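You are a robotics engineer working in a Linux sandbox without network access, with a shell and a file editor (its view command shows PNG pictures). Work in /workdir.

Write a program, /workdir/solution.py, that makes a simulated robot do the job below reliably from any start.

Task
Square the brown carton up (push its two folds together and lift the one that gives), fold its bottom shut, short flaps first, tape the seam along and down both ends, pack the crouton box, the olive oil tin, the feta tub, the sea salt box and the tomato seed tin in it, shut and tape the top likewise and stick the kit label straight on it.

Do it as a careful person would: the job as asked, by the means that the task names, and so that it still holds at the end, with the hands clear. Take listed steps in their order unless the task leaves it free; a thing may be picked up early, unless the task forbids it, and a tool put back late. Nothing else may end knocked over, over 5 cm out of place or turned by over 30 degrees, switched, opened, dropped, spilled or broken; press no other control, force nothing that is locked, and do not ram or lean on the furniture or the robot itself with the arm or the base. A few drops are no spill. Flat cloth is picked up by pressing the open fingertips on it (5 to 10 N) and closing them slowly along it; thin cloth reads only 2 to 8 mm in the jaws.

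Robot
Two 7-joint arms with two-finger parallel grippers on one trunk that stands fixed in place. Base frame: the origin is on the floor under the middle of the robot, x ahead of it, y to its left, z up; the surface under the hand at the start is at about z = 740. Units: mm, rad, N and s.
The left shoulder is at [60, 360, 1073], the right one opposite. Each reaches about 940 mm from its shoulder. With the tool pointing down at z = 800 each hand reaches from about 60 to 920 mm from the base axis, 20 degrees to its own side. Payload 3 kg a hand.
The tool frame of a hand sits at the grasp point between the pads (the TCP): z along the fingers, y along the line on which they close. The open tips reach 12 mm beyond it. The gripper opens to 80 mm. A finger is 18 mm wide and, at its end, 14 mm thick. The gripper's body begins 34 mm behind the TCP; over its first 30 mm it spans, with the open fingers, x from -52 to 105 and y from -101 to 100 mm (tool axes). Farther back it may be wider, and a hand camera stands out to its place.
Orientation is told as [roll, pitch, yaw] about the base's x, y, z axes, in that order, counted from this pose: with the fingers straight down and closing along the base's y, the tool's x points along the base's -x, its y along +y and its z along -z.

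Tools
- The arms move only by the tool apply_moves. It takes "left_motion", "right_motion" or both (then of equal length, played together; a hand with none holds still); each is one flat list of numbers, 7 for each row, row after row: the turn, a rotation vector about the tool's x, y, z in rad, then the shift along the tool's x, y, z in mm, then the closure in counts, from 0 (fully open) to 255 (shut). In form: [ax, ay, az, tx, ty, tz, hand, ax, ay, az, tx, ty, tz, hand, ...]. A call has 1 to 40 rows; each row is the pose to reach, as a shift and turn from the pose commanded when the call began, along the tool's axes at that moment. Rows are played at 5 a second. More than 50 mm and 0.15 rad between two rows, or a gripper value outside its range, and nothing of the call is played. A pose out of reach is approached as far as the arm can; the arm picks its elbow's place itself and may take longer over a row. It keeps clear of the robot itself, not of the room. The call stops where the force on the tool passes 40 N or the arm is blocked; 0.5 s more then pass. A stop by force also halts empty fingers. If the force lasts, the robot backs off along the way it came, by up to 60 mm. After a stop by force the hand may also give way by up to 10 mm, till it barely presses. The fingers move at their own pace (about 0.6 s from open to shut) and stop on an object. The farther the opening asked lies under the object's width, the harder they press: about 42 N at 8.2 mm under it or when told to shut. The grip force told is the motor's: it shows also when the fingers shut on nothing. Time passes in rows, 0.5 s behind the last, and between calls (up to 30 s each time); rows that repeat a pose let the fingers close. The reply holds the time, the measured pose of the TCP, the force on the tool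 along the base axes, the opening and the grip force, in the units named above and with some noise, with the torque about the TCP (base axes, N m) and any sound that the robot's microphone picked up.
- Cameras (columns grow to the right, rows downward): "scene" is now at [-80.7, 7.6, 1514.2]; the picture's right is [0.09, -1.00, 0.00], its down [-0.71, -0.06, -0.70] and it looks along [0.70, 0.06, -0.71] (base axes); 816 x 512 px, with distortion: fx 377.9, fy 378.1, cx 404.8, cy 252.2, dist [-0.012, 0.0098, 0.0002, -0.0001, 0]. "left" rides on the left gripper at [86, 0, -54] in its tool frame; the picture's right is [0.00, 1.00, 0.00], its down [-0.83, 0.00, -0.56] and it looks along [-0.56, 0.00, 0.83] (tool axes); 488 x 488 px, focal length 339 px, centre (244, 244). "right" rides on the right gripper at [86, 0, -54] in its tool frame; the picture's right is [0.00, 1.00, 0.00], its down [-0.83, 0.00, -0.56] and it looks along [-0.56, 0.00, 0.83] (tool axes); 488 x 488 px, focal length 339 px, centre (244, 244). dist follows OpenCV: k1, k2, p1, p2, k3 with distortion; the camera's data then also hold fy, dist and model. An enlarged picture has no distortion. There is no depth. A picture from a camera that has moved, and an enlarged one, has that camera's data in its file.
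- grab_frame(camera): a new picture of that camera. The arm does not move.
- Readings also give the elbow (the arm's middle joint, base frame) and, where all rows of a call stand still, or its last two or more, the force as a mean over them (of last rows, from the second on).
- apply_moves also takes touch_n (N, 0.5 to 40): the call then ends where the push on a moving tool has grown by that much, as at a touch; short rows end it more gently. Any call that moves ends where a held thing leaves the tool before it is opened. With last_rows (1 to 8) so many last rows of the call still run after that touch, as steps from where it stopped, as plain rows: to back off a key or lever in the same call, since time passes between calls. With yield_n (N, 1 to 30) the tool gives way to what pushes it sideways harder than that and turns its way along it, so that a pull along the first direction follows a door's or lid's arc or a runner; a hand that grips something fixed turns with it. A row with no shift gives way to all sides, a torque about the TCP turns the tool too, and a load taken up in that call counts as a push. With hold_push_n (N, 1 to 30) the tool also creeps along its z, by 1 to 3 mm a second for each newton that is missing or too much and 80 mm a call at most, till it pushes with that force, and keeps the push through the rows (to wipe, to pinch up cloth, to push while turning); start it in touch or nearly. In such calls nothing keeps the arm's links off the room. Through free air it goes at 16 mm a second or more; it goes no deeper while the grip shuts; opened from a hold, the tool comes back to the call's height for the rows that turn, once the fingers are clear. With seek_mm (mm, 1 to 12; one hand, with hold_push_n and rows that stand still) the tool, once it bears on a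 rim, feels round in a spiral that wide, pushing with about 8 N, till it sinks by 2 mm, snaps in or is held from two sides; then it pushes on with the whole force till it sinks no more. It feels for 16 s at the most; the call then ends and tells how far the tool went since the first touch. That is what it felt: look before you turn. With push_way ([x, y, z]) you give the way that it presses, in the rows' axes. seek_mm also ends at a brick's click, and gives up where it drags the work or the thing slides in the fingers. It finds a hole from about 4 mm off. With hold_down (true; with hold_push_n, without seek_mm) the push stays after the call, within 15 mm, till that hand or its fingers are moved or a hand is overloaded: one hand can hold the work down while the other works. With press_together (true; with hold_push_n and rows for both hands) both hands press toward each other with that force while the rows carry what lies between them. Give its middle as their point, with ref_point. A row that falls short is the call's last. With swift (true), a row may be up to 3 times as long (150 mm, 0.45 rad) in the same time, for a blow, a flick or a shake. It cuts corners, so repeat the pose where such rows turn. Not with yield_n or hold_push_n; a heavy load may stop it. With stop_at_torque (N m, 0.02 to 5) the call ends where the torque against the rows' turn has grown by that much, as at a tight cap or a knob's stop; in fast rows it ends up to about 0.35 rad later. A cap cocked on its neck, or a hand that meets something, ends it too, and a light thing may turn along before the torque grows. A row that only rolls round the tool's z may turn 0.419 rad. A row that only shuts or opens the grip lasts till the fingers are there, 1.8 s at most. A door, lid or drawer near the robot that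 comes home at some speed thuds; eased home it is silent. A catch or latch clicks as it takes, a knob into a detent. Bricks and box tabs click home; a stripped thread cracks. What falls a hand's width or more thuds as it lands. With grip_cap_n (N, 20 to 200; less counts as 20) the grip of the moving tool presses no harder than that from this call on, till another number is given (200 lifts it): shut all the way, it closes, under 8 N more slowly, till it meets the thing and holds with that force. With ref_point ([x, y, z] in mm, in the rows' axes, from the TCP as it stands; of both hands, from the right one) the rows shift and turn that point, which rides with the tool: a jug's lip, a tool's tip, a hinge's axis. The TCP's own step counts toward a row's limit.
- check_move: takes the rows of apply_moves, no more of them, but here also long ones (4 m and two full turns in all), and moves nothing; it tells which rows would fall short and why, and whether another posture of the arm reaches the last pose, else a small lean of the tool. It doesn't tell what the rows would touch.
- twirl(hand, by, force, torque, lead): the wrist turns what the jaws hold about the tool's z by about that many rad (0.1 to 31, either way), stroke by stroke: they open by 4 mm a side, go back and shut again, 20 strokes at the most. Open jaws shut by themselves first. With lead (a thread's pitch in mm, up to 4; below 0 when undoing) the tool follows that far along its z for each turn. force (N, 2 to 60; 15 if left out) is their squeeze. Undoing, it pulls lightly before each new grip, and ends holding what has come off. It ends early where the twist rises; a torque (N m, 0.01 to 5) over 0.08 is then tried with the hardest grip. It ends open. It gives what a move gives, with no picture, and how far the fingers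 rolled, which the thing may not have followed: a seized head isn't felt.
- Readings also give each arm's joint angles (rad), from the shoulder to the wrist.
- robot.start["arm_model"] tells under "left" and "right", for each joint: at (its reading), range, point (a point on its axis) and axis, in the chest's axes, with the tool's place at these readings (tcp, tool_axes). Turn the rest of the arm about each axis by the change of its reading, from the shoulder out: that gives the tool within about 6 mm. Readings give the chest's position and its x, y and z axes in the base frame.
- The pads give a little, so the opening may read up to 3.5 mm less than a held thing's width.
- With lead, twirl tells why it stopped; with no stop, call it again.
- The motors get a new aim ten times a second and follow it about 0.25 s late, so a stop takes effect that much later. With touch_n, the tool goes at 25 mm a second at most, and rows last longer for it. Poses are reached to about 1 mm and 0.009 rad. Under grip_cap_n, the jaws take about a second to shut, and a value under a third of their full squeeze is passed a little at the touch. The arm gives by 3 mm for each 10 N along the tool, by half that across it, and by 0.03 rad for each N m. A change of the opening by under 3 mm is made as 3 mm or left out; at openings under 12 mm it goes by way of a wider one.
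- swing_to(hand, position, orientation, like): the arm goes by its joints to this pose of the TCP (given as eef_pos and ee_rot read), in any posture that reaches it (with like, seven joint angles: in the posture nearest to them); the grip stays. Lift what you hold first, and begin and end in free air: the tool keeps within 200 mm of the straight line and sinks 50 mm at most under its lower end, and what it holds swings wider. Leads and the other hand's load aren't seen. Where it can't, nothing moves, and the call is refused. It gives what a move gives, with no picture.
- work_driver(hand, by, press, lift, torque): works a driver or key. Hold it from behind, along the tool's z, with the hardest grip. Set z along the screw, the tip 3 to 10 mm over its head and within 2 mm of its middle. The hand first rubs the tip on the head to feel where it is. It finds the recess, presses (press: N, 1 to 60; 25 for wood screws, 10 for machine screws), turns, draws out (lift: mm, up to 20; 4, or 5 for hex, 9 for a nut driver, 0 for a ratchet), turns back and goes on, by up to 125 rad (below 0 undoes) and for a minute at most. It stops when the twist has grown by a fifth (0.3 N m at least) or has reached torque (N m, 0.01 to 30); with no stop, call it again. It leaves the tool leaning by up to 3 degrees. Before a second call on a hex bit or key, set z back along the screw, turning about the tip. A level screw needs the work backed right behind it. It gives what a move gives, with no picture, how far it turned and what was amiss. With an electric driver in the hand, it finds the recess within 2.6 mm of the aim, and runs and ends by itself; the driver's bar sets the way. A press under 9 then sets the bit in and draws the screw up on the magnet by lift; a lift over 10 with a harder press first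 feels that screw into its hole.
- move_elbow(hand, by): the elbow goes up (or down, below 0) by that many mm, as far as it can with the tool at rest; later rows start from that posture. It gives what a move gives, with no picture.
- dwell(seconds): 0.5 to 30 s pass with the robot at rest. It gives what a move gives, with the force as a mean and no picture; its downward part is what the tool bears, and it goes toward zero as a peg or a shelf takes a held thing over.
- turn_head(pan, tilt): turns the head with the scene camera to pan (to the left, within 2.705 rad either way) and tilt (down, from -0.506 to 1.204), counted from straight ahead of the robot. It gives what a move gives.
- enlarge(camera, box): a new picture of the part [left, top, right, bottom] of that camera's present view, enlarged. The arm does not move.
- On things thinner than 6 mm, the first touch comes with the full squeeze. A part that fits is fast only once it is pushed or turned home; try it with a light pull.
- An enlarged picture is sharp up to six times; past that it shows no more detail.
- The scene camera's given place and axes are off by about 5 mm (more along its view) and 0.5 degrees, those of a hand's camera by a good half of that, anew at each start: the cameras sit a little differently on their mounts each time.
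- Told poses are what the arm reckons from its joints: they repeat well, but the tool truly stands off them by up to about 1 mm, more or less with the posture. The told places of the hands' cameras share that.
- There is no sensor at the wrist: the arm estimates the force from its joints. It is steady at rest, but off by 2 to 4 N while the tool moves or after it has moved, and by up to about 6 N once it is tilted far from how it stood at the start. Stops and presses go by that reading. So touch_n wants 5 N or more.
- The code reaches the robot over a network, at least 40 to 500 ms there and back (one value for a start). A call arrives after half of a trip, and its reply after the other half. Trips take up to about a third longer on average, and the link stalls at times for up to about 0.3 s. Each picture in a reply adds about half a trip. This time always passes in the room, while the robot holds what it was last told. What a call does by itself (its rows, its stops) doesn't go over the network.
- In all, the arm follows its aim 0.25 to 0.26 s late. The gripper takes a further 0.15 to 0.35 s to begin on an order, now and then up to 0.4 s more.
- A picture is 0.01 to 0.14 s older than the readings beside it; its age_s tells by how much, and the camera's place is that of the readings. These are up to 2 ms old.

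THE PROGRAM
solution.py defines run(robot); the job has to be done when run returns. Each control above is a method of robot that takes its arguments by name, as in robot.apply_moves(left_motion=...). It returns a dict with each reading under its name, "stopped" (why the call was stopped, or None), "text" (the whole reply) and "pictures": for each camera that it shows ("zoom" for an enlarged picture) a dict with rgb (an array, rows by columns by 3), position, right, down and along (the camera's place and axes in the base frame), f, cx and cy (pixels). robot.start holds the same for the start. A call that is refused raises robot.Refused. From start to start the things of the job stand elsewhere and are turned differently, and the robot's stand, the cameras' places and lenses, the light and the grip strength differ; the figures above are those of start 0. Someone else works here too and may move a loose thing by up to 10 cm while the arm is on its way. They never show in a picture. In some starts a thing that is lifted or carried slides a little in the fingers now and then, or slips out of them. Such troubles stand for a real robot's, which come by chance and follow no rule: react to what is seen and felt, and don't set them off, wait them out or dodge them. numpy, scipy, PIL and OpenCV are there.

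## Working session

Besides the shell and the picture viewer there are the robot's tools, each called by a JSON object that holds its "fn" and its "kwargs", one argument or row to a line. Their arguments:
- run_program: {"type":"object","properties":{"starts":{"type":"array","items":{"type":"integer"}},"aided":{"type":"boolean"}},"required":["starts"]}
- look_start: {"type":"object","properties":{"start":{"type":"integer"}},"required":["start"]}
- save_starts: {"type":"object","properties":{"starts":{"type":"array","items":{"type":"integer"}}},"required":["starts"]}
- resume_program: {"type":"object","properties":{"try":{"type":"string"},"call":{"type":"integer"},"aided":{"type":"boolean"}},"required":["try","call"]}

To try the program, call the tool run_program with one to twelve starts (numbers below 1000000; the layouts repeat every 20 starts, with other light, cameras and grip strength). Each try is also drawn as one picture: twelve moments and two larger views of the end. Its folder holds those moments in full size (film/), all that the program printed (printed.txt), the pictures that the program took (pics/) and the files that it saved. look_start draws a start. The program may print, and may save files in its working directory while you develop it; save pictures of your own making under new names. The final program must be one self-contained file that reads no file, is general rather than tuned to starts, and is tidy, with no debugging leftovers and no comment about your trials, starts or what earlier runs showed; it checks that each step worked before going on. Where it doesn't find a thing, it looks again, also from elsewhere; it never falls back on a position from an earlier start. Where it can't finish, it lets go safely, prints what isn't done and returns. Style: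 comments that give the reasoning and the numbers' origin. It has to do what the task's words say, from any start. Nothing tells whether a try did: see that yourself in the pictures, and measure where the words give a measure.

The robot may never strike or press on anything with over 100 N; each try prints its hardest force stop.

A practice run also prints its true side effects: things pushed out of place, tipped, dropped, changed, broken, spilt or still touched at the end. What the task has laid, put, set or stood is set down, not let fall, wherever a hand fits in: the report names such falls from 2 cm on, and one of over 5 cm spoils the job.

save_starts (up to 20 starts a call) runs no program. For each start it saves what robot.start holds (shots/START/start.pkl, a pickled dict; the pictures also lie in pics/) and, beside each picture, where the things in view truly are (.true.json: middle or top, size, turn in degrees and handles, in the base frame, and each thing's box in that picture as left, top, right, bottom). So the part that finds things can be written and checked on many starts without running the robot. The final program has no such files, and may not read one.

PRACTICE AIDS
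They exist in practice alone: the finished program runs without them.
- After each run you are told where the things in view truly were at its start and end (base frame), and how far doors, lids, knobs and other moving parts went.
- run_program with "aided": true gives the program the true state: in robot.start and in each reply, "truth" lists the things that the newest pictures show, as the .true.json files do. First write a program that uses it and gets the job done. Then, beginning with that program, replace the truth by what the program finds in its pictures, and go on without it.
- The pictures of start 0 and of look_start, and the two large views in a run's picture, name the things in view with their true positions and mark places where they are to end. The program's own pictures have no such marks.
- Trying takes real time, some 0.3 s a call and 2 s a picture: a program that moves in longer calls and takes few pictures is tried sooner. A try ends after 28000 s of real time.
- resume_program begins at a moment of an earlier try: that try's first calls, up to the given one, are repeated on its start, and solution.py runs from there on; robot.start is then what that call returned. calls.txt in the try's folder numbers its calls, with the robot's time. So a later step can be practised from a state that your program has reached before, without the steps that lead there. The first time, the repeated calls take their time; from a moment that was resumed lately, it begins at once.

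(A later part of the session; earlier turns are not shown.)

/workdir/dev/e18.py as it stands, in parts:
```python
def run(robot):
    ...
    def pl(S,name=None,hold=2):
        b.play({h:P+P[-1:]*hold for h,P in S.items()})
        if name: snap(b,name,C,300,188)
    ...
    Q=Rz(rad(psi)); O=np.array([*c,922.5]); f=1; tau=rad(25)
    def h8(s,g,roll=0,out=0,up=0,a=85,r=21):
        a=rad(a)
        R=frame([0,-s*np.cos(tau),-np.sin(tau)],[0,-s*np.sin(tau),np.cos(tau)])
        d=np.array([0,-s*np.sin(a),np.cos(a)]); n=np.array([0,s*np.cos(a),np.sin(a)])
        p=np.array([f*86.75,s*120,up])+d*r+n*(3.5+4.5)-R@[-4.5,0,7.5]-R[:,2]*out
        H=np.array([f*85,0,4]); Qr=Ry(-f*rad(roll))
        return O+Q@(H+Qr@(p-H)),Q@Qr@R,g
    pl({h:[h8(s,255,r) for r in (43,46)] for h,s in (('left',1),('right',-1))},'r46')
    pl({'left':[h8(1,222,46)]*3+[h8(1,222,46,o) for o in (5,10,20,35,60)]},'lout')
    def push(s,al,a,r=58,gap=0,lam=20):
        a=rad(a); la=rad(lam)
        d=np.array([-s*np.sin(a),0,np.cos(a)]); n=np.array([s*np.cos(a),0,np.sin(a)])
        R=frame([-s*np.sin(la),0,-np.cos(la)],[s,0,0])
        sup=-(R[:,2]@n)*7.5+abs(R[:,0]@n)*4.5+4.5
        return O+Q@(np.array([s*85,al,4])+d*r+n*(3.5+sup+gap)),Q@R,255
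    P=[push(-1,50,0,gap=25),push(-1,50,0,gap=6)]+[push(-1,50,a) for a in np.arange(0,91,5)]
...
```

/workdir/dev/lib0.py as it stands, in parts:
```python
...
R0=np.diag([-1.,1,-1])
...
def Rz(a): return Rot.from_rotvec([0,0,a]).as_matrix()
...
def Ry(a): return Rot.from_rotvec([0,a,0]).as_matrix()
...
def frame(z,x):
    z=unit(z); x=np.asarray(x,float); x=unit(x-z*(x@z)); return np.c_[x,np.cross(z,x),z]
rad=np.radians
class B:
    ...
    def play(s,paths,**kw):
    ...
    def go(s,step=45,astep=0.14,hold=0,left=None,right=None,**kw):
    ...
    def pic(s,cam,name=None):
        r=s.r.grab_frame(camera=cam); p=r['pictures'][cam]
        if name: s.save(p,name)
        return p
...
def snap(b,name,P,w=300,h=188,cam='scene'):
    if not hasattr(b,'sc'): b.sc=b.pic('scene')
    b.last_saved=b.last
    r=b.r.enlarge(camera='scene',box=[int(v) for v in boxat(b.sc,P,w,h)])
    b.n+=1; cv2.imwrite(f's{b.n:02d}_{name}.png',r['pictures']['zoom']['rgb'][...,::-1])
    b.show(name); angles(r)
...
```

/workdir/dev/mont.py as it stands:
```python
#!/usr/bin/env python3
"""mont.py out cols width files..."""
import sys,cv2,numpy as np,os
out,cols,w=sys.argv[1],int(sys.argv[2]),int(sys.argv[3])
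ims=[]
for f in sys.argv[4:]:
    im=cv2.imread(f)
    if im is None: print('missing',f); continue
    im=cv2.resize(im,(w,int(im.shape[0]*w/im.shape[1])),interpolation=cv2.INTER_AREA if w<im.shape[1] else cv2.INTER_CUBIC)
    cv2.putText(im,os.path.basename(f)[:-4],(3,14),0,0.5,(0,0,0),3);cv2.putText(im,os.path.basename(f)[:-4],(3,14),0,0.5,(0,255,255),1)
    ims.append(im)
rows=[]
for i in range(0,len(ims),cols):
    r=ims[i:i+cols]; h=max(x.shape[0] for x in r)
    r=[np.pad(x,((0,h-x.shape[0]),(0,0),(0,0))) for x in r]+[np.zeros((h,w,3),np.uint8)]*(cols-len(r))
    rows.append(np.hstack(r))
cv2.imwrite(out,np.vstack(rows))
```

View /tmp/m.png

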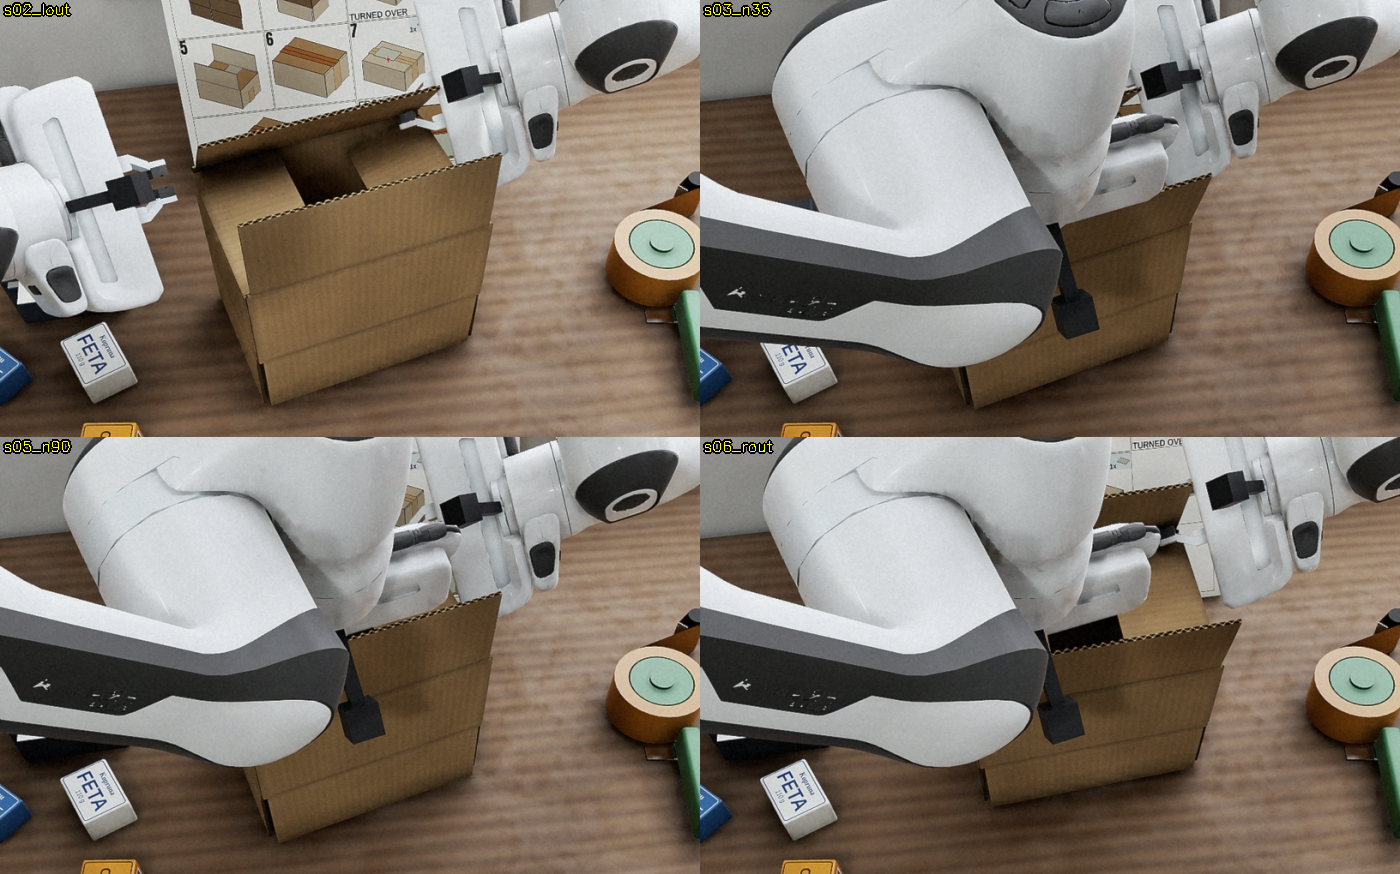

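```bash
cd /workdir; python3 - <<'E'
s=open('dev/e18.py').read()
a=s.index("    pl({h:[h8(s,255,r) for r in (43,46)]")
s=s[:a]+'''    pl({'left':[h8(1,222,40)]*3+[h8(1,222,40,o) for o in (5,10,20,35,60)]},'lout')
    def push(s,al,a,r=58,gap=0,lam=12):
        a=rad(a); la=rad(lam)
        d=np.array([-s*np.sin(a),0,np.cos(a)]); n=np.array([s*np.cos(a),0,np.sin(a)])
        R=frame([-s*np.sin(la),0,-np.cos(la)],[-1,0,0])
        sup=-(R[:,2]@n)*7.5+abs(R[:,0]@n)*4.5+4.5
        return O+Q@(np.array([s*85,al,4])+d*r+n*(3.5+sup+gap)),Q@R,255
    P=[push(-1,65,0,gap=25),push(-1,65,0,gap=6)]+[push(-1,65,a) for a in np.arange(0,91,5)]
    p,R=b.cmd['left']; b.go(left=(p+[0,40,140],R,255))
    b.go(left=(P[0][0]+[0,60,130],P[0][1]))
    b.go(left=(P[0][0]+[0,0,60],),hold=2); snap(b,'pre',C,300,188)
    pl({'left':P[:10]},'n35'); pl({'left':P[10:14]},'n55'); pl({'left':P[14:]+[push(-1,65,90,gap=-3)]},'n90')
    pl({'right':[h8(-1,222,40)]*3+[h8(-1,222,40,o) for o in (5,10,20,35,60)]},'rout')
    P=[push(1,-65,10,gap=30,lam=8),push(1,-65,10,gap=6,lam=8)]+[push(1,-65,a,lam=8) for a in np.arange(10,91,5)]
    p,R=b.cmd['right']; b.go(right=(p+[0,-80,140],R,255))
    b.go(right=(P[0][0]+[0,-100,130],P[0][1]))
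    b.go(right=(P[0][0]+[0,0,60],),hold=2); snap(b,'pre',C,300,188)
    pl({'right':P[:10]},'f45'); pl({'right':P[10:]+[push(1,-65,90,gap=-3,lam=8)]},'f90')
    pl({h:[push(s,al,a,lam=l) for a in np.arange(85,19,-5)] for h,s,al,l in (('left',-1,65,12),('right',1,-65,8))},'back')
'''
open('dev/e18.py','w').write(s)
E
cat dev/lib0.py dev/aik_lib.py dev/e18.py > solution.py
```

```text
(no output)
```

{"fn": "resume_program", "kwargs": {
  "try": "runs/021_start4",
  "call": 48,
  "aided": true
}}

```text
start 4: the program ran to its end; ended at 99 s after 14 calls; force stops 0; side effects: kit carton back bottom is still touched; kit carton front bottom is still touched; picture: runs/023_start4/film.png
truly, at the start (base frame, mm): crouton box middle [308.0, 208.0, 760.0], turned 171.0 degrees; brown carton inside top [374.0, 5.0, 828.0], turned -90.0 degrees; olive oil tin middle [323.0, 390.0, 756.0], turned 52.0 degrees; feta tub middle [449.0, 220.0, 758.0], turned -157.0 degrees; sea salt box middle [461.0, 337.0, 756.0], turned -136.0 degrees; tomato seed tin middle [303.0, -574.0, 751.0], turned -4.0 degrees; kit label middle [554.0, 250.0, 815.0], turned -90.0 degrees; leaflet middle [793.0, -110.0, 873.0], turned -90.0 degrees; brown carton back top flap middle [513.0, -165.0, 752.0], turned to 0.0 degrees (shut 90.0, open 0.0); label feeder middle [580.0, 250.0, 777.0], turned -90.0 degrees; brown carton back wall middle [419.0, -165.0, 752.0], turned to 178.0 degrees (shut 90.0, open 0.0); brown carton front top flap middle [513.0, 5.0, 742.0], turned to 0.0 degrees (shut 90.0, open 0.0); brown carton left top flap middle [509.0, 40.0, 749.0], turned to 0.0 degrees (shut 90.0, open 0.0); brown carton left wall middle [419.0, 40.0, 749.0], turned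 to 2.0 degrees (shut 90.0, open 0.0); green tape gun middle [448.0, -406.0, 769.0], turned 2.0 degrees; brown carton back bottom flap middle [325.0, -165.0, 752.0], turned to 0.0 degrees (shut 90.0, open 0.0)
truly, at the end (base frame, mm): brown carton middle [410.0, -65.0, 875.0], turned -94.0 degrees; crouton box middle [307.0, 209.0, 760.0], turned 171.0 degrees; brown carton inside top [495.0, -71.0, 923.0], turned -94.0 degrees; olive oil tin middle [323.0, 390.0, 756.0], turned 52.0 degrees; feta tub middle [449.0, 220.0, 758.0], turned -157.0 degrees; sea salt box middle [461.0, 337.0, 756.0], turned -136.0 degrees; tomato seed tin middle [303.0, -574.0, 751.0], turned -4.0 degrees; kit label middle [554.0, 250.0, 815.0], turned -90.0 degrees; brown carton left bottom flap middle [499.0, 4.0, 925.0], turned to 90.0 degrees (shut 90.0, open 0.0); brown carton front bottom flap middle [451.0, -68.0, 927.0], turned to 90.3 degrees (shut 90.0, open 0.0); brown carton right bottom flap middle [491.0, -153.0, 920.0], turned to 96.4 degrees (shut 90.0, open 0.0); brown carton left wall middle [505.0, 47.0, 878.0], turned to 87.7 degrees (shut 90.0, open 0.0); brown carton right wall middle [488.0, -196.0, 878.0], turned to 87.6 degrees (shut 90.0, open 0.0); brown carton back bottom flap middle [566.0, -83.0, 972.0], turned to 18.5 degrees (shut 90.0, open 0.0); brown carton back wall middle [583.0, -84.0, 881.0], turned to 92.3 degrees (shut 90.0, open 0.0); brown carton front top flap middle [404.0, -64.0, 782.0], turned to -12.2 degrees (shut 90.0, open 0.0)
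truly, parts that move: brown carton back top flap turns from 90 (shut) to 0 (open) degrees: 0 at the start, -0.6 to 0.4 on the way, 0.4 at the end; brown carton back wall turns from 90 (shut) to 0 (open) degrees: 178 at the start, 89.6 to 178 on the way, 92.3 at the end; brown carton front top flap turns from 90 (shut) to 0 (open) degrees: 0 at the start, -12.2 to 0 on the way, -12.2 at the end; brown carton left top flap turns from 90 (shut) to 0 (open) degrees: 0 at the start, 0 to 0 on the way, 0 at the end; brown carton left wall turns from 90 (shut) to 0 (open) degrees: 2 at the start, 2 to 90.4 on the way, 87.7 at the end; brown carton back bottom flap turns from 90 (shut) to 0 (open) degrees: 0 at the start, 0 to 38.3 on the way, 18.5 at the end; brown carton right bottom flap turns from 90 (shut) to 0 (open) degrees: 99 at the start, 96.4 to 101.5 on the way, 96.4 at the end; brown carton left bottom flap turns from 90 (shut) to 0 (open) degrees: 103.2 at the start, 84.7 to 103.2 on the way, 90 at the end
lout t 82.0 l:506 109 953 F -3 -2 2 o10 r:578 -144 940 F 0 -2 8 o4
     C 395 -72 877 y-78 t90; bbf=37; bw=91; lbf=85; lw=89; rbf=100; rw=89
pre t 88.2 l:340 -20 1033 F 0 -2 1 o0 r:578 -145 940 F 1 -1 8 o4
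     C 395 -72 877 y-78 t90; bbf=37; bw=91; lbf=85; rbf=100; rw=89
n35 t 91.5 l:397 -10 976 F -11 -4 4 o0 r:582 -148 940 F 12 -2 5 o4
     C 405 -63 876 y-82 t90; bbf=38; bw=91; fbf=19; lbf=85; lw=89; rbf=101; rw=89
n55 t 93.4 l:416 -6 967 F -9 -6 5 o0 r:582 -147 940 F 11 -1 4 o4
     C 407 -62 876 y-83 t90; bbf=38; bw=90; fbf=44; lbf=87; lw=90; rbf=101; rw=90
n90 t 96.1 l:436 -2 942 F -14 -2 24 o0 r:583 -148 940 F 13 -1 4 o4
     C 409 -61 876 y-84 t90; bbf=38; bw=90; fbf=90; ftf=-1; lbf=90; lw=90; rbf=102; rw=90
SHORT ['right'] [[-0.02, 0.26, 0.02, 2.3, 1.46, 1.25, -0.15]] []
```

```bash
cd /workdir; tail -5 runs/023_start4/calls.txt; ls runs/023_start4 runs/023_start4/film; python3 dev/mont.py /tmp/m.png 2 700 runs/023_start4/s02*.png runs/023_start4/s03*.png runs/023_start4/s05*.png $(ls runs/023_start4/film/* | tail -1)
```

```text
58 93.4 s apply_moves
59 93.5 s enlarge
60 96.1 s apply_moves
61 96.3 s enlarge
62 98.9 s apply_moves
runs/023_start4:
calls.txt
film
film.png
pics
printed.txt
s01_lout.png
s02_pre.png
s03_n35.png
s04_n55.png
s05_n90.png
solution.py

runs/023_start4/film:
00_77s.png
01_77s.png
02_82s.png
03_82s.png
04_88s.png
05_88s.png
06_93s.png
07_93s.png
08_99s.png
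09_99s.png
10_99s.png
11_99s.png
```

View /tmp/m.png

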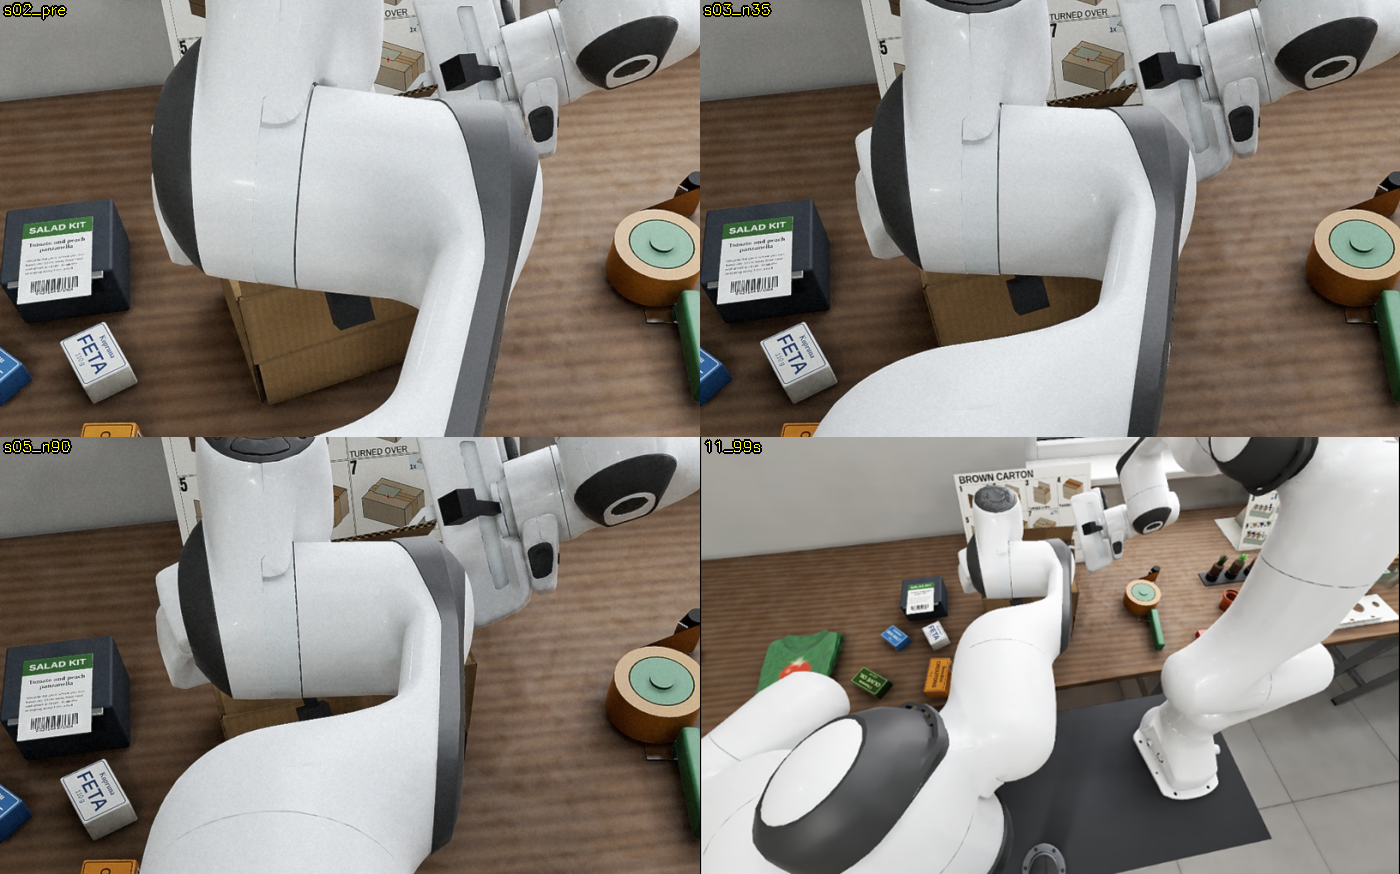

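```bash
cd /workdir
cat > dev/e19.py <<'E'
def run(robot):
    b=B(robot); Z=np.array([0,0,1.]); b.g={'left':120,'right':120}
    C=[480,-60,900]
    def pl(S,name=None,hold=2):
        if isinstance(S,list): S={'left':[s[0] for s in S],'right':[s[1] for s in S]}
        b.play({h:P+P[-1:]*hold for h,P in S.items()})
        if name: snap(b,name,C,300,188)
    def J(): print([np.round(b.last[h+'_joint angles'],1).tolist() for h in ('left','right')])
    c=(480,-59); psi=12
    Q=Rz(rad(psi)); O=np.array([*c,922.5]); f=-1; tau=rad(25)
    def endR(s): return frame([0,-s*np.cos(tau),-np.sin(tau)],[0,-s*np.sin(tau),np.cos(tau)])
    def h8(s,a,r,g,roll=0,gap=0,out=0):
        a=rad(a); R=endR(s)
        d=np.array([0,-s*np.sin(a),np.cos(a)]); n=np.array([0,s*np.cos(a),np.sin(a)])
        cs=[R@[x,0,7.5] for x in (-4.5,4.5)]
        k=min(v@n for v in cs)
        p=np.array([f*86.75,s*120,0])+d*r+n*(3.5+4.5+gap)-cs[0]+n*(cs[0]@n-k)-R[:,2]*out
        H=np.array([f*85,0,4]); Qr=Ry(-f*rad(roll))
        return O+Q@(H+Qr@(p-H)),Q@Qr@R,g
    two=lambda *a,**k:(h8(1,*a,**k),h8(-1,*a,**k))
    G=178
    l,r=two(0,35,G,gap=40)
    b.go(left=(l[0]+130*Z,Q@Rz(rad(80))@R0),right=(r[0]+130*Z,Q@Rz(rad(-80))@R0))
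    b.go(left=(l[0]+100*Z,l[1]),right=(r[0]+100*Z,r[1])); J()
    pl([(l,r)])
    pl([two(0,35,G,gap=8)]+[two(a,35,G) for a in np.arange(0,26,5)])
    pl([two(25,35,232)]*2)
    pl([two(a,np.interp(a,[25,85],[35,21]),232) for a in np.arange(30,86,5)],'85')
    pl([two(85,21,255)]*2)
    pl([two(85,21,255,r) for r in np.arange(0,41,4)],'r40'); J()
    pl({'left':[h8(1,85,21,215,40)]*4+[h8(1,85,21,215,40,out=o) for o in (5,10,20,35,60)]},'lout')
    def push(s,al,a,r=58,gap=0,lam=12):
        a=rad(a); la=rad(lam)
        d=np.array([-s*np.sin(a),0,np.cos(a)]); n=np.array([s*np.cos(a),0,np.sin(a)])
        R=frame([-s*np.sin(la),0,-np.cos(la)],[-1,0,0])
        sup=-(R[:,2]@n)*7.5+abs(R[:,0]@n)*4.5+4.5
        return O+Q@(np.array([s*85,al,4])+d*r+n*(3.5+sup+gap)),Q@R,255
    al=10
    P=[push(-1,al,36,gap=25),push(-1,al,36,gap=6),push(-1,al,36),push(-1,al,38)]
    p,R=b.cmd['left']; b.go(left=(p+[0,40,140],R,255))
    b.go(left=(P[0][0]+[0,100,130],P[0][1]))
    b.go(left=(P[0][0]+[0,0,60],),hold=2); J()
    pl({'left':P},'take')
    pl({'right':[h8(-1,85,21,215,40)]*4+[h8(-1,85,21,215,40,out=o) for o in (5,10,20,35,50)]},'rout')
    pl({'left':[push(-1,al,a) for a in np.arange(40,91,5)]+[push(-1,al,90,gap=-1)]},'n90')
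    def epush(s,f,a,r=58,gap=0,out=0):
        a=rad(a); R=endR(s)
        d=np.array([-f*np.sin(a),0,np.cos(a)]); n=np.array([f*np.cos(a),0,np.sin(a)])
        sup=abs(R[:,1]@n)*10+4.5
        return O+Q@(np.array([f*85,s*(99+out),4])+d*r+n*(3.5+sup+gap)-R@[-4.5,0,7.5]),Q@R,255
    pl({'right':[epush(-1,1,0,gap=15,out=50),epush(-1,1,0,gap=15)]},'pre')
    pl({'right':[epush(-1,1,a) for a in np.arange(0,31,5)]},'f30')
    pl({'right':[epush(-1,1,a) for a in np.arange(35,91,5)]},'f90'); J()
    pl([(push(-1,al,a),epush(-1,1,a)) for a in np.arange(85,19,-5)],'back')
E
cat dev/lib0.py dev/aik_lib.py dev/e19.py > solution.py; sed -n 30,36p runs/021_start4/calls.txt
```

```text
30 50.8 s enlarge
31 53.1 s apply_moves
32 55.7 s apply_moves
33 55.8 s grab_frame
34 55.9 s enlarge
35 61.3 s swing_to
36 63.4 s swing_to
```

{"fn": "resume_program", "kwargs": {
  "try": "runs/021_start4",
  "call": 32,
  "aided": true
}}

```text
start 4: the program ran to its end; ended at 89 s after 19 calls; force stops 0; side effects: kit carton right bottom is still touched; kit carton front bottom is still touched; picture: runs/024_start4/film.png
truly, at the start (base frame, mm): crouton box middle [308.0, 208.0, 760.0], turned 171.0 degrees; brown carton inside top [374.0, 5.0, 828.0], turned -90.0 degrees; olive oil tin middle [323.0, 390.0, 756.0], turned 52.0 degrees; feta tub middle [449.0, 220.0, 758.0], turned -157.0 degrees; sea salt box middle [461.0, 337.0, 756.0], turned -136.0 degrees; tomato seed tin middle [303.0, -574.0, 751.0], turned -4.0 degrees; kit label middle [554.0, 250.0, 815.0], turned -90.0 degrees; leaflet middle [793.0, -110.0, 873.0], turned -90.0 degrees; brown carton back top flap middle [513.0, -165.0, 752.0], turned to 0.0 degrees (shut 90.0, open 0.0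); label feeder middle [580.0, 250.0, 777.0], turned -90.0 degrees; brown carton back wall middle [419.0, -165.0, 752.0], turned to 178.0 degrees (shut 90.0, open 0.0); brown carton front top flap middle [513.0, 5.0, 742.0], turned to 0.0 degrees (shut 90.0, open 0.0); brown carton left top flap middle [509.0, 40.0, 749.0], turned to 0.0 degrees (shut 90.0, open 0.0); brown carton left wall middle [419.0, 40.0, 749.0], turned to 2.0 degrees (shut 90.0, open 0.0); green tape gun middle [448.0, -406.0, 769.0], turned 2.0 degrees; brown carton back bottom flap middle [325.0, -165.0, 752.0], turned to 0.0 degrees (shut 90.0, open 0.0)
truly, at the end (base frame, mm): brown carton middle [407.0, -73.0, 876.0], turned -81.0 degrees; crouton box middle [307.0, 209.0, 760.0], turned 171.0 degrees; brown carton inside top [492.0, -59.0, 921.0], turned -81.0 degrees; olive oil tin middle [323.0, 390.0, 756.0], turned 52.0 degrees; feta tub middle [449.0, 220.0, 758.0], turned -157.0 degrees; sea salt box middle [461.0, 337.0, 756.0], turned -136.0 degrees; tomato seed tin middle [303.0, -574.0, 751.0], turned -4.0 degrees; kit label middle [554.0, 250.0, 815.0], turned -90.0 degrees; brown carton front bottom flap middle [427.0, -70.0, 965.0], turned to 28.0 degrees (shut 90.0, open 0.0); brown carton right bottom flap middle [503.0, -134.0, 915.0], turned to 100.3 degrees (shut 90.0, open 0.0); brown carton right wall middle [511.0, -176.0, 876.0], turned to 92.2 degrees (shut 90.0, open 0.0); brown carton left bottom flap middle [481.0, 23.0, 930.0], turned to 80.7 degrees (shut 90.0, open 0.0); brown carton back bottom flap middle [577.0, -38.0, 970.0], turned to 0.0 degrees (shut 90.0, open 0.0); brown carton left wall middle [472.0, 65.0, 876.0], turned to 92.2 degrees (shut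 90.0, open 0.0); brown carton right top flap middle [511.0, -176.0, 787.0], turned to 0.0 degrees (shut 90.0, open 0.0); brown carton front top flap middle [406.0, -73.0, 783.0], turned to -1.4 degrees (shut 90.0, open 0.0)
truly, parts that move: brown carton back top flap turns from 90 (shut) to 0 (open) degrees: 0 at the start, 0 to 0 on the way, 0 at the end; brown carton back wall turns from 90 (shut) to 0 (open) degrees: 178 at the start, 88.5 to 178 on the way, 88.5 at the end; brown carton front top flap turns from 90 (shut) to 0 (open) degrees: 0 at the start, -1.4 to 0.4 on the way, -1.4 at the end; brown carton left top flap turns from 90 (shut) to 0 (open) degrees: 0 at the start, 0 to 0 on the way, 0 at the end; brown carton left wall turns from 90 (shut) to 0 (open) degrees: 2 at the start, 2 to 92.2 on the way, 92.2 at the end; brown carton back bottom flap turns from 90 (shut) to 0 (open) degrees: 0 at the start, 0 to 0 on the way, 0 at the end; brown carton left bottom flap turns from 90 (shut) to 0 (open) degrees: 0.3 at the start, 0.2 to 101.4 on the way, 80.7 at the end; brown carton right bottom flap turns from 90 (shut) to 0 (open) degrees: 0.1 at the start, 0.1 to 101.9 on the way, 100.3 at the end
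[[0.2, -0.7, 0.3, 2.9, 1.7, 0.9, 1.0], [0.1, -0.2, -0.2, 2.5, 1.0, 1.5, 0.8]]
85 t 69.6 l:374 26 942 F -4 -2 8 o7 r:418 -179 942 F 0 -5 7 o7
     C 395 -76 876 y-78 t90; lbf=81; lw=90; rbf=80; rw=90
r40 t 74.8 l:384 27 941 F -0 -1 10 o3 r:427 -177 941 F -1 -3 9 o3
     C 396 -76 878 y-78 t91; fbf=35; lbf=101; lw=90; rbf=102; rw=90
[[0.1, 0.0, 0.4, 2.7, 1.8, 1.1, 1.2], [0.2, 0.2, -0.1, 2.4, 1.0, 1.5, 1.2]]
lout t 78.1 l:387 84 956 F -4 -3 2 o12 r:426 -176 940 F -0 -2 7 o4
     C 396 -74 879 y-78 t90; fbf=35; lbf=85; lw=91; rbf=102; rw=91
[[0.0, -0.1, 0.9, 2.2, -0.2, 0.9, 1.3], [0.2, 0.2, -0.1, 2.4, 1.0, 1.5, 1.2]]
take t 87.3 l:415 -62 983 F -5 -0 5 o0 r:428 -176 940 F 5 -1 5 o3
     C 399 -74 878 y-79 t90; bw=88; fbf=36; lbf=84; lw=92; rbf=102; rw=92
SHORT ['right'] [[0.18, 0.18, -0.14, 2.41, 1.04, 1.51, 1.17]] ["right hand out of reach, approached as far as the arm can: row 1 (row 1: the arm can't take that pose from this posture; short by 0.0 mm and 0.052 rad)"]
```

```bash
cd /workdir; sed -i 's/^    al=10/    al=45/; s/,push(-1,al,36),push(-1,al,38)\]/,push(-1,al,36)]/' dev/e19.py; cat dev/lib0.py dev/aik_lib.py dev/e19.py > solution.py
```

```text
(no output)
```

{"fn": "resume_program", "kwargs": {
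  "try": "runs/021_start4",
  "call": 32,
  "aided": true
}}

```text
start 4: the program ran to its end; ended at 90 s after 19 calls; force stops 0; side effects: kit carton right bottom is still touched; kit carton front bottom is still touched; picture: runs/025_start4/film.png
truly, at the start (base frame, mm): crouton box middle [308.0, 208.0, 760.0], turned 171.0 degrees; brown carton inside top [374.0, 5.0, 828.0], turned -90.0 degrees; olive oil tin middle [323.0, 390.0, 756.0], turned 52.0 degrees; feta tub middle [449.0, 220.0, 758.0], turned -157.0 degrees; sea salt box middle [461.0, 337.0, 756.0], turned -136.0 degrees; tomato seed tin middle [303.0, -574.0, 751.0], turned -4.0 degrees; kit label middle [554.0, 250.0, 815.0], turned -90.0 degrees; leaflet middle [793.0, -110.0, 873.0], turned -90.0 degrees; brown carton back top flap middle [513.0, -165.0, 752.0], turned to 0.0 degrees (shut 90.0, open 0.0); label feeder middle [580.0, 250.0, 777.0], turned -90.0 degrees; brown carton back wall middle [419.0, -165.0, 752.0], turned to 178.0 degrees (shut 90.0, open 0.0); brown carton front top flap middle [513.0, 5.0, 742.0], turned to 0.0 degrees (shut 90.0, open 0.0); brown carton left top flap middle [509.0, 40.0, 749.0], turned to 0.0 degrees (shut 90.0, open 0.0); brown carton left wall middle [419.0, 40.0, 749.0], turned to 2.0 degrees (shut 90.0, open 0.0); green tape gun middle [448.0, -406.0, 769.0], turned 2.0 degrees; brown carton back bottom flap middle [325.0, -165.0, 752.0], turned to 0.0 degrees (shut 90.0, open 0.0)
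truly, at the end (base frame, mm): brown carton middle [406.0, -72.0, 876.0], turned -81.0 degrees; crouton box middle [307.0, 209.0, 760.0], turned 171.0 degrees; brown carton inside top [491.0, -58.0, 921.0], turned -81.0 degrees; olive oil tin middle [323.0, 390.0, 756.0], turned 52.0 degrees; feta tub middle [449.0, 220.0, 758.0], turned -157.0 degrees; sea salt box middle [461.0, 337.0, 756.0], turned -136.0 degrees; tomato seed tin middle [303.0, -574.0, 751.0], turned -4.0 degrees; kit label middle [554.0, 250.0, 815.0], turned -90.0 degrees; brown carton front bottom flap middle [424.0, -69.0, 966.0], turned to 25.6 degrees (shut 90.0, open 0.0); brown carton right bottom flap middle [502.0, -134.0, 915.0], turned to 100.4 degrees (shut 90.0, open 0.0); brown carton left bottom flap middle [480.0, 23.0, 931.0], turned to 79.8 degrees (shut 90.0, open 0.0); brown carton right wall middle [510.0, -175.0, 876.0], turned to 92.2 degrees (shut 90.0, open 0.0); brown carton left wall middle [471.0, 65.0, 876.0], turned to 92.2 degrees (shut 90.0, open 0.0); brown carton back bottom flap middle [576.0, -38.0, 970.0], turned to 0.0 degrees (shut 90.0, open 0.0); brown carton right top flap middle [510.0, -175.0, 787.0], turned to -0.0 degrees (shut 90.0, open 0.0); brown carton front top flap middle [404.0, -73.0, 783.0], turned to -1.4 degrees (shut 90.0, open 0.0)
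truly, parts that move: brown carton back top flap turns from 90 (shut) to 0 (open) degrees: 0 at the start, 0 to 0 on the way, 0 at the end; brown carton back wall turns from 90 (shut) to 0 (open) degrees: 178 at the start, 89.3 to 178 on the way, 89.3 at the end; brown carton front top flap turns from 90 (shut) to 0 (open) degrees: 0 at the start, -1.4 to 0.4 on the way, -1.4 at the end; brown carton left top flap turns from 90 (shut) to 0 (open) degrees: 0 at the start, 0 to 0 on the way, 0 at the end; brown carton left wall turns from 90 (shut) to 0 (open) degrees: 2 at the start, 2 to 92.2 on the way, 92.2 at the end; brown carton back bottom flap turns from 90 (shut) to 0 (open) degrees: 0 at the start, 0 to 0 on the way, 0 at the end; brown carton left bottom flap turns from 90 (shut) to 0 (open) degrees: 0.3 at the start, 0.2 to 101.6 on the way, 79.8 at the end; brown carton right bottom flap turns from 90 (shut) to 0 (open) degrees: 0.1 at the start, 0.1 to 101.8 on the way, 100.4 at the end
[[0.2, -0.7, 0.3, 2.9, 1.7, 0.9, 1.0], [0.1, -0.2, -0.2, 2.5, 1.0, 1.5, 0.8]]
85 t 69.6 l:374 26 942 F -4 -2 8 o7 r:418 -179 942 F 0 -5 7 o7
     C 395 -76 876 y-78 t90; lbf=81; lw=90; rbf=80; rw=90
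r40 t 74.8 l:383 27 941 F -1 -1 10 o3 r:427 -177 941 F -1 -3 9 o3
     C 396 -76 878 y-78 t91; fbf=35; lbf=102; lw=90; rbf=102; rw=90
[[0.1, 0.0, 0.4, 2.7, 1.8, 1.1, 1.2], [0.2, 0.2, -0.1, 2.4, 1.0, 1.5, 1.2]]
lout t 78.1 l:387 84 957 F -6 -2 1 o12 r:426 -176 940 F 1 -2 6 o4
     C 396 -74 879 y-78 t90; fbf=35; lbf=85; lw=91; rbf=102; rw=91
[[-0.0, -0.2, 0.9, 2.3, -0.0, 0.9, 1.1], [0.2, 0.2, -0.1, 2.4, 1.0, 1.5, 1.2]]
take t 87.2 l:408 -28 983 F -3 -3 3 o0 r:427 -176 940 F 2 0 7 o3
     C 398 -74 878 y-79 t90; fbf=36; lbf=84; lw=91; rbf=102; rw=91
SHORT ['right'] [[0.18, 0.18, -0.14, 2.41, 1.04, 1.51, 1.17]] ["right hand out of reach, approached as far as the arm can: row 1 (row 1: the arm can't take that pose from this posture; short by 0.0 mm and 0.052 rad)"]
```

```bash
cd /workdir; tail -12 runs/025_start4/calls.txt; cat > dev/e20.py <<'E'
def run(robot):
    b=B(robot)
    T=lambda r:print([l for l in r['text'].split('\n') if not l.startswith(('left_','right_','chest','head','time','truth'))])
    T(robot.start)
    T(robot.check_move(right_motion=[0,0,0,0,0,0,215]))
    T(robot.check_move(right_motion=[0,0,0,0,0,-10,215,0,0,0,0,0,-30,215,0,0,0,0,0,-60,215]))
    T(robot.check_move(right_motion=[0,0,0.1,0,0,0,215]))
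    T(robot.check_move(right_motion=[0,0,-0.1,0,0,0,215]))
    b.pic('scene','a')
E
cat dev/lib0.py dev/aik_lib.py dev/e20.py > solution.py
```

```text
40 69.8 s enlarge
41 71.6 s apply_moves
42 74.8 s apply_moves
43 74.9 s enlarge
44 78.1 s apply_moves
45 78.2 s enlarge
46 79.7 s apply_moves
47 83.8 s apply_moves
48 85.4 s apply_moves
49 87.2 s apply_moves
50 87.3 s enlarge
51 89.9 s apply_moves
```

{"fn": "resume_program", "kwargs": {
  "try": "runs/025_start4",
  "call": 49,
  "aided": false
}}

```text
start 4: the program ran to its end; ended at 88 s after 5 calls; force stops 0; side effects: kit carton right bottom is still touched; kit carton front bottom is still touched; picture: runs/026_start4/film.png
truly, at the start (base frame, mm): crouton box middle [308.0, 208.0, 760.0], turned 171.0 degrees; brown carton inside top [374.0, 5.0, 828.0], turned -90.0 degrees; olive oil tin middle [323.0, 390.0, 756.0], turned 52.0 degrees; feta tub middle [449.0, 220.0, 758.0], turned -157.0 degrees; sea salt box middle [461.0, 337.0, 756.0], turned -136.0 degrees; tomato seed tin middle [303.0, -574.0, 751.0], turned -4.0 degrees; kit label middle [554.0, 250.0, 815.0], turned -90.0 degrees; leaflet middle [793.0, -110.0, 873.0], turned -90.0 degrees; brown carton back top flap middle [513.0, -165.0, 752.0], turned to 0.0 degrees (shut 90.0, open 0.0); label feeder middle [580.0, 250.0, 777.0], turned -90.0 degrees; brown carton back wall middle [419.0, -165.0, 752.0], turned to 178.0 degrees (shut 90.0, open 0.0); brown carton front top flap middle [513.0, 5.0, 742.0], turned to 0.0 degrees (shut 90.0, open 0.0); brown carton left top flap middle [509.0, 40.0, 749.0], turned to 0.0 degrees (shut 90.0, open 0.0); brown carton left wall middle [419.0, 40.0, 749.0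], turned to 2.0 degrees (shut 90.0, open 0.0); green tape gun middle [448.0, -406.0, 769.0], turned 2.0 degrees; brown carton back bottom flap middle [325.0, -165.0, 752.0], turned to 0.0 degrees (shut 90.0, open 0.0)
truly, at the end (base frame, mm): brown carton middle [398.0, -74.0, 878.0], turned -79.0 degrees; crouton box middle [307.0, 209.0, 760.0], turned 171.0 degrees; brown carton inside top [483.0, -57.0, 923.0], turned -79.0 degrees; olive oil tin middle [323.0, 390.0, 756.0], turned 52.0 degrees; feta tub middle [449.0, 220.0, 758.0], turned -157.0 degrees; sea salt box middle [461.0, 337.0, 756.0], turned -136.0 degrees; tomato seed tin middle [303.0, -574.0, 751.0], turned -4.0 degrees; kit label middle [554.0, 250.0, 815.0], turned -90.0 degrees; brown carton front bottom flap middle [423.0, -70.0, 964.0], turned to 35.5 degrees (shut 90.0, open 0.0); brown carton right bottom flap middle [497.0, -134.0, 915.0], turned to 101.8 degrees (shut 90.0, open 0.0); brown carton left bottom flap middle [469.0, 22.0, 930.0], turned to 84.1 degrees (shut 90.0, open 0.0); brown carton right wall middle [506.0, -174.0, 876.0], turned to 91.2 degrees (shut 90.0, open 0.0); brown carton left wall middle [459.0, 65.0, 880.0], turned to 91.2 degrees (shut 90.0, open 0.0); brown carton back bottom flap middle [568.0, -38.0, 972.0], turned to 0.0 degrees (shut 90.0, open 0.0); brown carton right top flap middle [506.0, -173.0, 786.0], turned to -0.0 degrees (shut 90.0, open 0.0); brown carton front top flap middle [398.0, -72.0, 784.0], turned to 0.1 degrees (shut 90.0, open 0.0)
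truly, parts that move: brown carton back top flap turns from 90 (shut) to 0 (open) degrees: 0 at the start, 0 to 0 on the way, 0 at the end; brown carton back wall turns from 90 (shut) to 0 (open) degrees: 178 at the start, 89.3 to 178 on the way, 89.3 at the end; brown carton front top flap turns from 90 (shut) to 0 (open) degrees: 0 at the start, -0.2 to 0.4 on the way, 0.1 at the end; brown carton left top flap turns from 90 (shut) to 0 (open) degrees: 0 at the start, 0 to 0 on the way, 0 at the end; brown carton left wall turns from 90 (shut) to 0 (open) degrees: 2 at the start, 2 to 91.2 on the way, 91.2 at the end; brown carton back bottom flap turns from 90 (shut) to 0 (open) degrees: 0 at the start, 0 to 0 on the way, 0 at the end; brown carton left bottom flap turns from 90 (shut) to 0 (open) degrees: 0.3 at the start, 0.2 to 101.6 on the way, 84.1 at the end; brown carton right bottom flap turns from 90 (shut) to 0 (open) degrees: 0.1 at the start, 0.1 to 101.8 on the way, 101.8 at the end
["left joints allow a turn about the tool's z of: [4.887, -0.698]"]
['every row is in reach']
['every row is in reach']
['every row is in reach']
['every row is in reach']
```

```bash
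cd /workdir; cat > dev/e20.py <<'E'
def run(robot):
    b=B(robot)
    T=lambda r:print([l for l in r['text'].split('\n') if not l.startswith(('left','chest','head','time','truth'))])
    T(robot.dwell(seconds=0.5))
    T(robot.apply_moves(right_motion=[0,0,0,0,0,0,255]*2))
    T(robot.apply_moves(right_motion=[0,0,0,0,0,0,215]*4))
    T(robot.apply_moves(right_motion=[0,0,0,0,0,-10,215,0,0,0,0,0,-30,215,0,0,0,0,0,-60,215]))
E
cat dev/lib0.py dev/aik_lib.py dev/e20.py > solution.py
```

```text
(no output)
```

{"fn": "resume_program", "kwargs": {
  "try": "runs/025_start4",
  "call": 49,
  "aided": false
}}

```text
start 4: the program ran to its end; ended at 93 s after 4 calls; force stops 0; side effects: kit carton right bottom is still touched; kit carton front bottom is still touched; picture: runs/027_start4/film.png
truly, at the start (base frame, mm): crouton box middle [308.0, 208.0, 760.0], turned 171.0 degrees; brown carton inside top [374.0, 5.0, 828.0], turned -90.0 degrees; olive oil tin middle [323.0, 390.0, 756.0], turned 52.0 degrees; feta tub middle [449.0, 220.0, 758.0], turned -157.0 degrees; sea salt box middle [461.0, 337.0, 756.0], turned -136.0 degrees; tomato seed tin middle [303.0, -574.0, 751.0], turned -4.0 degrees; kit label middle [554.0, 250.0, 815.0], turned -90.0 degrees; leaflet middle [793.0, -110.0, 873.0], turned -90.0 degrees; brown carton back top flap middle [513.0, -165.0, 752.0], turned to 0.0 degrees (shut 90.0, open 0.0); label feeder middle [580.0, 250.0, 777.0], turned -90.0 degrees; brown carton back wall middle [419.0, -165.0, 752.0], turned to 178.0 degrees (shut 90.0, open 0.0); brown carton front top flap middle [513.0, 5.0, 742.0], turned to 0.0 degrees (shut 90.0, open 0.0); brown carton left top flap middle [509.0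, 40.0, 749.0], turned to 0.0 degrees (shut 90.0, open 0.0); brown carton left wall middle [419.0, 40.0, 749.0], turned to 2.0 degrees (shut 90.0, open 0.0); green tape gun middle [448.0, -406.0, 769.0], turned 2.0 degrees; brown carton back bottom flap middle [325.0, -165.0, 752.0], turned to 0.0 degrees (shut 90.0, open 0.0)
truly, at the end (base frame, mm): brown carton middle [426.0, -125.0, 889.0], turned -81.0 degrees; crouton box middle [307.0, 209.0, 760.0], turned 171.0 degrees; brown carton inside top [514.0, -110.0, 927.0], turned -81.0 degrees; olive oil tin middle [323.0, 390.0, 756.0], turned 52.0 degrees; feta tub middle [449.0, 220.0, 758.0], turned -157.0 degrees; sea salt box middle [461.0, 337.0, 756.0], turned -136.0 degrees; tomato seed tin middle [303.0, -574.0, 751.0], turned -4.0 degrees; kit label middle [554.0, 250.0, 815.0], turned -90.0 degrees; brown carton right bottom flap middle [526.0, -186.0, 926.0], turned to 94.5 degrees (shut 90.0, open 0.0); brown carton front bottom flap middle [444.0, -122.0, 981.0], turned to 15.3 degrees (shut 90.0, open 0.0); brown carton left bottom flap middle [503.0, -29.0, 940.0], turned to 75.9 degrees (shut 90.0, open 0.0); brown carton right wall middle [531.0, -229.0, 883.0], turned to 91.3 degrees (shut 90.0, open 0.0); brown carton left wall middle [491.0, 11.0, 883.0], turned to 91.3 degrees (shut 90.0, open 0.0); brown carton front top flap middle [418.0, -126.0, 796.0], turned to -1.4 degrees (shut 90.0, open 0.0); brown carton back bottom flap middle [603.0, -92.0, 970.0], turned to -0.0 degrees (shut 90.0, open 0.0); brown carton left top flap middle [484.0, 10.0, 793.0], turned to 0.0 degrees (shut 90.0, open 0.0)
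truly, parts that move: brown carton back top flap turns from 90 (shut) to 0 (open) degrees: 0 at the start, 0 to 0 on the way, 0 at the end; brown carton back wall turns from 90 (shut) to 0 (open) degrees: 178 at the start, 87.8 to 178 on the way, 88.7 at the end; brown carton front top flap turns from 90 (shut) to 0 (open) degrees: 0 at the start, -1.7 to 0.1 on the way, -1.4 at the end; brown carton left top flap turns from 90 (shut) to 0 (open) degrees: 0 at the start, 0 to 0 on the way, 0 at the end; brown carton left wall turns from 90 (shut) to 0 (open) degrees: 2 at the start, 2 to 92.2 on the way, 91.3 at the end; brown carton back bottom flap turns from 90 (shut) to 0 (open) degrees: 0 at the start, 0 to 0 on the way, -0 at the end; brown carton front bottom flap turns from 90 (shut) to 0 (open) degrees: 35.5 at the start, 15.3 to 35.5 on the way, 15.3 at the end; brown carton right bottom flap turns from 90 (shut) to 0 (open) degrees: 101.8 at the start, 94.5 to 101.8 on the way, 94.5 at the end
['right_eef_pos: [426.8, -175.6, 939.5]', 'right_ee_rot: [-1.065, 0.807, -2.276]', 'right_ft_force: [1.6, 0.7, 6.5]', 'right_mean force: [1.68, 0.65, 6.52]', 'right_torque: [0.17, -1.27, 0.33]', 'right_opening: 3.4', 'right_finger_force: 42.1', 'right_joint angles: [0.18, 0.19, -0.143, 2.407, 1.035, 1.515, 1.175]', 'right_elbow: [200.1, -347.0, 1368.0]']
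['right_eef_pos: [426.8, -175.6, 939.5]', 'right_ee_rot: [-1.063, 0.807, -2.276]', 'right_ft_force: [1.6, 0.8, 6.5]', 'right_mean force: [1.63, 0.81, 6.51]', 'right_torque: [0.17, -1.28, 0.33]', 'right_opening: 3.4', 'right_finger_force: 42.3', 'right_joint angles: [0.18, 0.19, -0.143, 2.407, 1.035, 1.515, 1.176]', 'right_elbow: [200.1, -347.0, 1368.0]', "right joints allow a turn about the tool's z of: [0.873, -4.887]"]
['right_eef_pos: [427.7, -175.3, 942.2]', 'right_ee_rot: [-1.052, 0.813, -2.268]', 'right_ft_force: [3.2, -1.6, 5.0]', 'right_mean force: [2.21, -1.81, 3.9]', 'right_torque: [0.13, -0.06, 0.2]', 'right_opening: 12.0', 'right_finger_force: 0.0', 'right_joint angles: [0.18, 0.182, -0.141, 2.409, 1.035, 1.51, 1.173]', 'right_elbow: [196.9, -347.0, 1369.0]', "right joints allow a turn about the tool's z of: [0.873, -4.887]"]
['right_eef_pos: [452.9, -227.0, 956.9]', 'right_ee_rot: [-1.1, 0.772, -2.304]', 'right_ft_force: [1.0, -3.9, -1.1]', 'right_torque: [0.12, 0.0, 0.15]', 'right_opening: 12.5', 'right_finger_force: 0.0', 'right_joint angles: [0.108, 0.227, -0.199, 2.3, 0.935, 1.637, 1.225]', 'right_elbow: [211.0, -360.0, 1362.9]', "right joints allow a turn about the tool's z of: [0.873, -4.887]"]
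```

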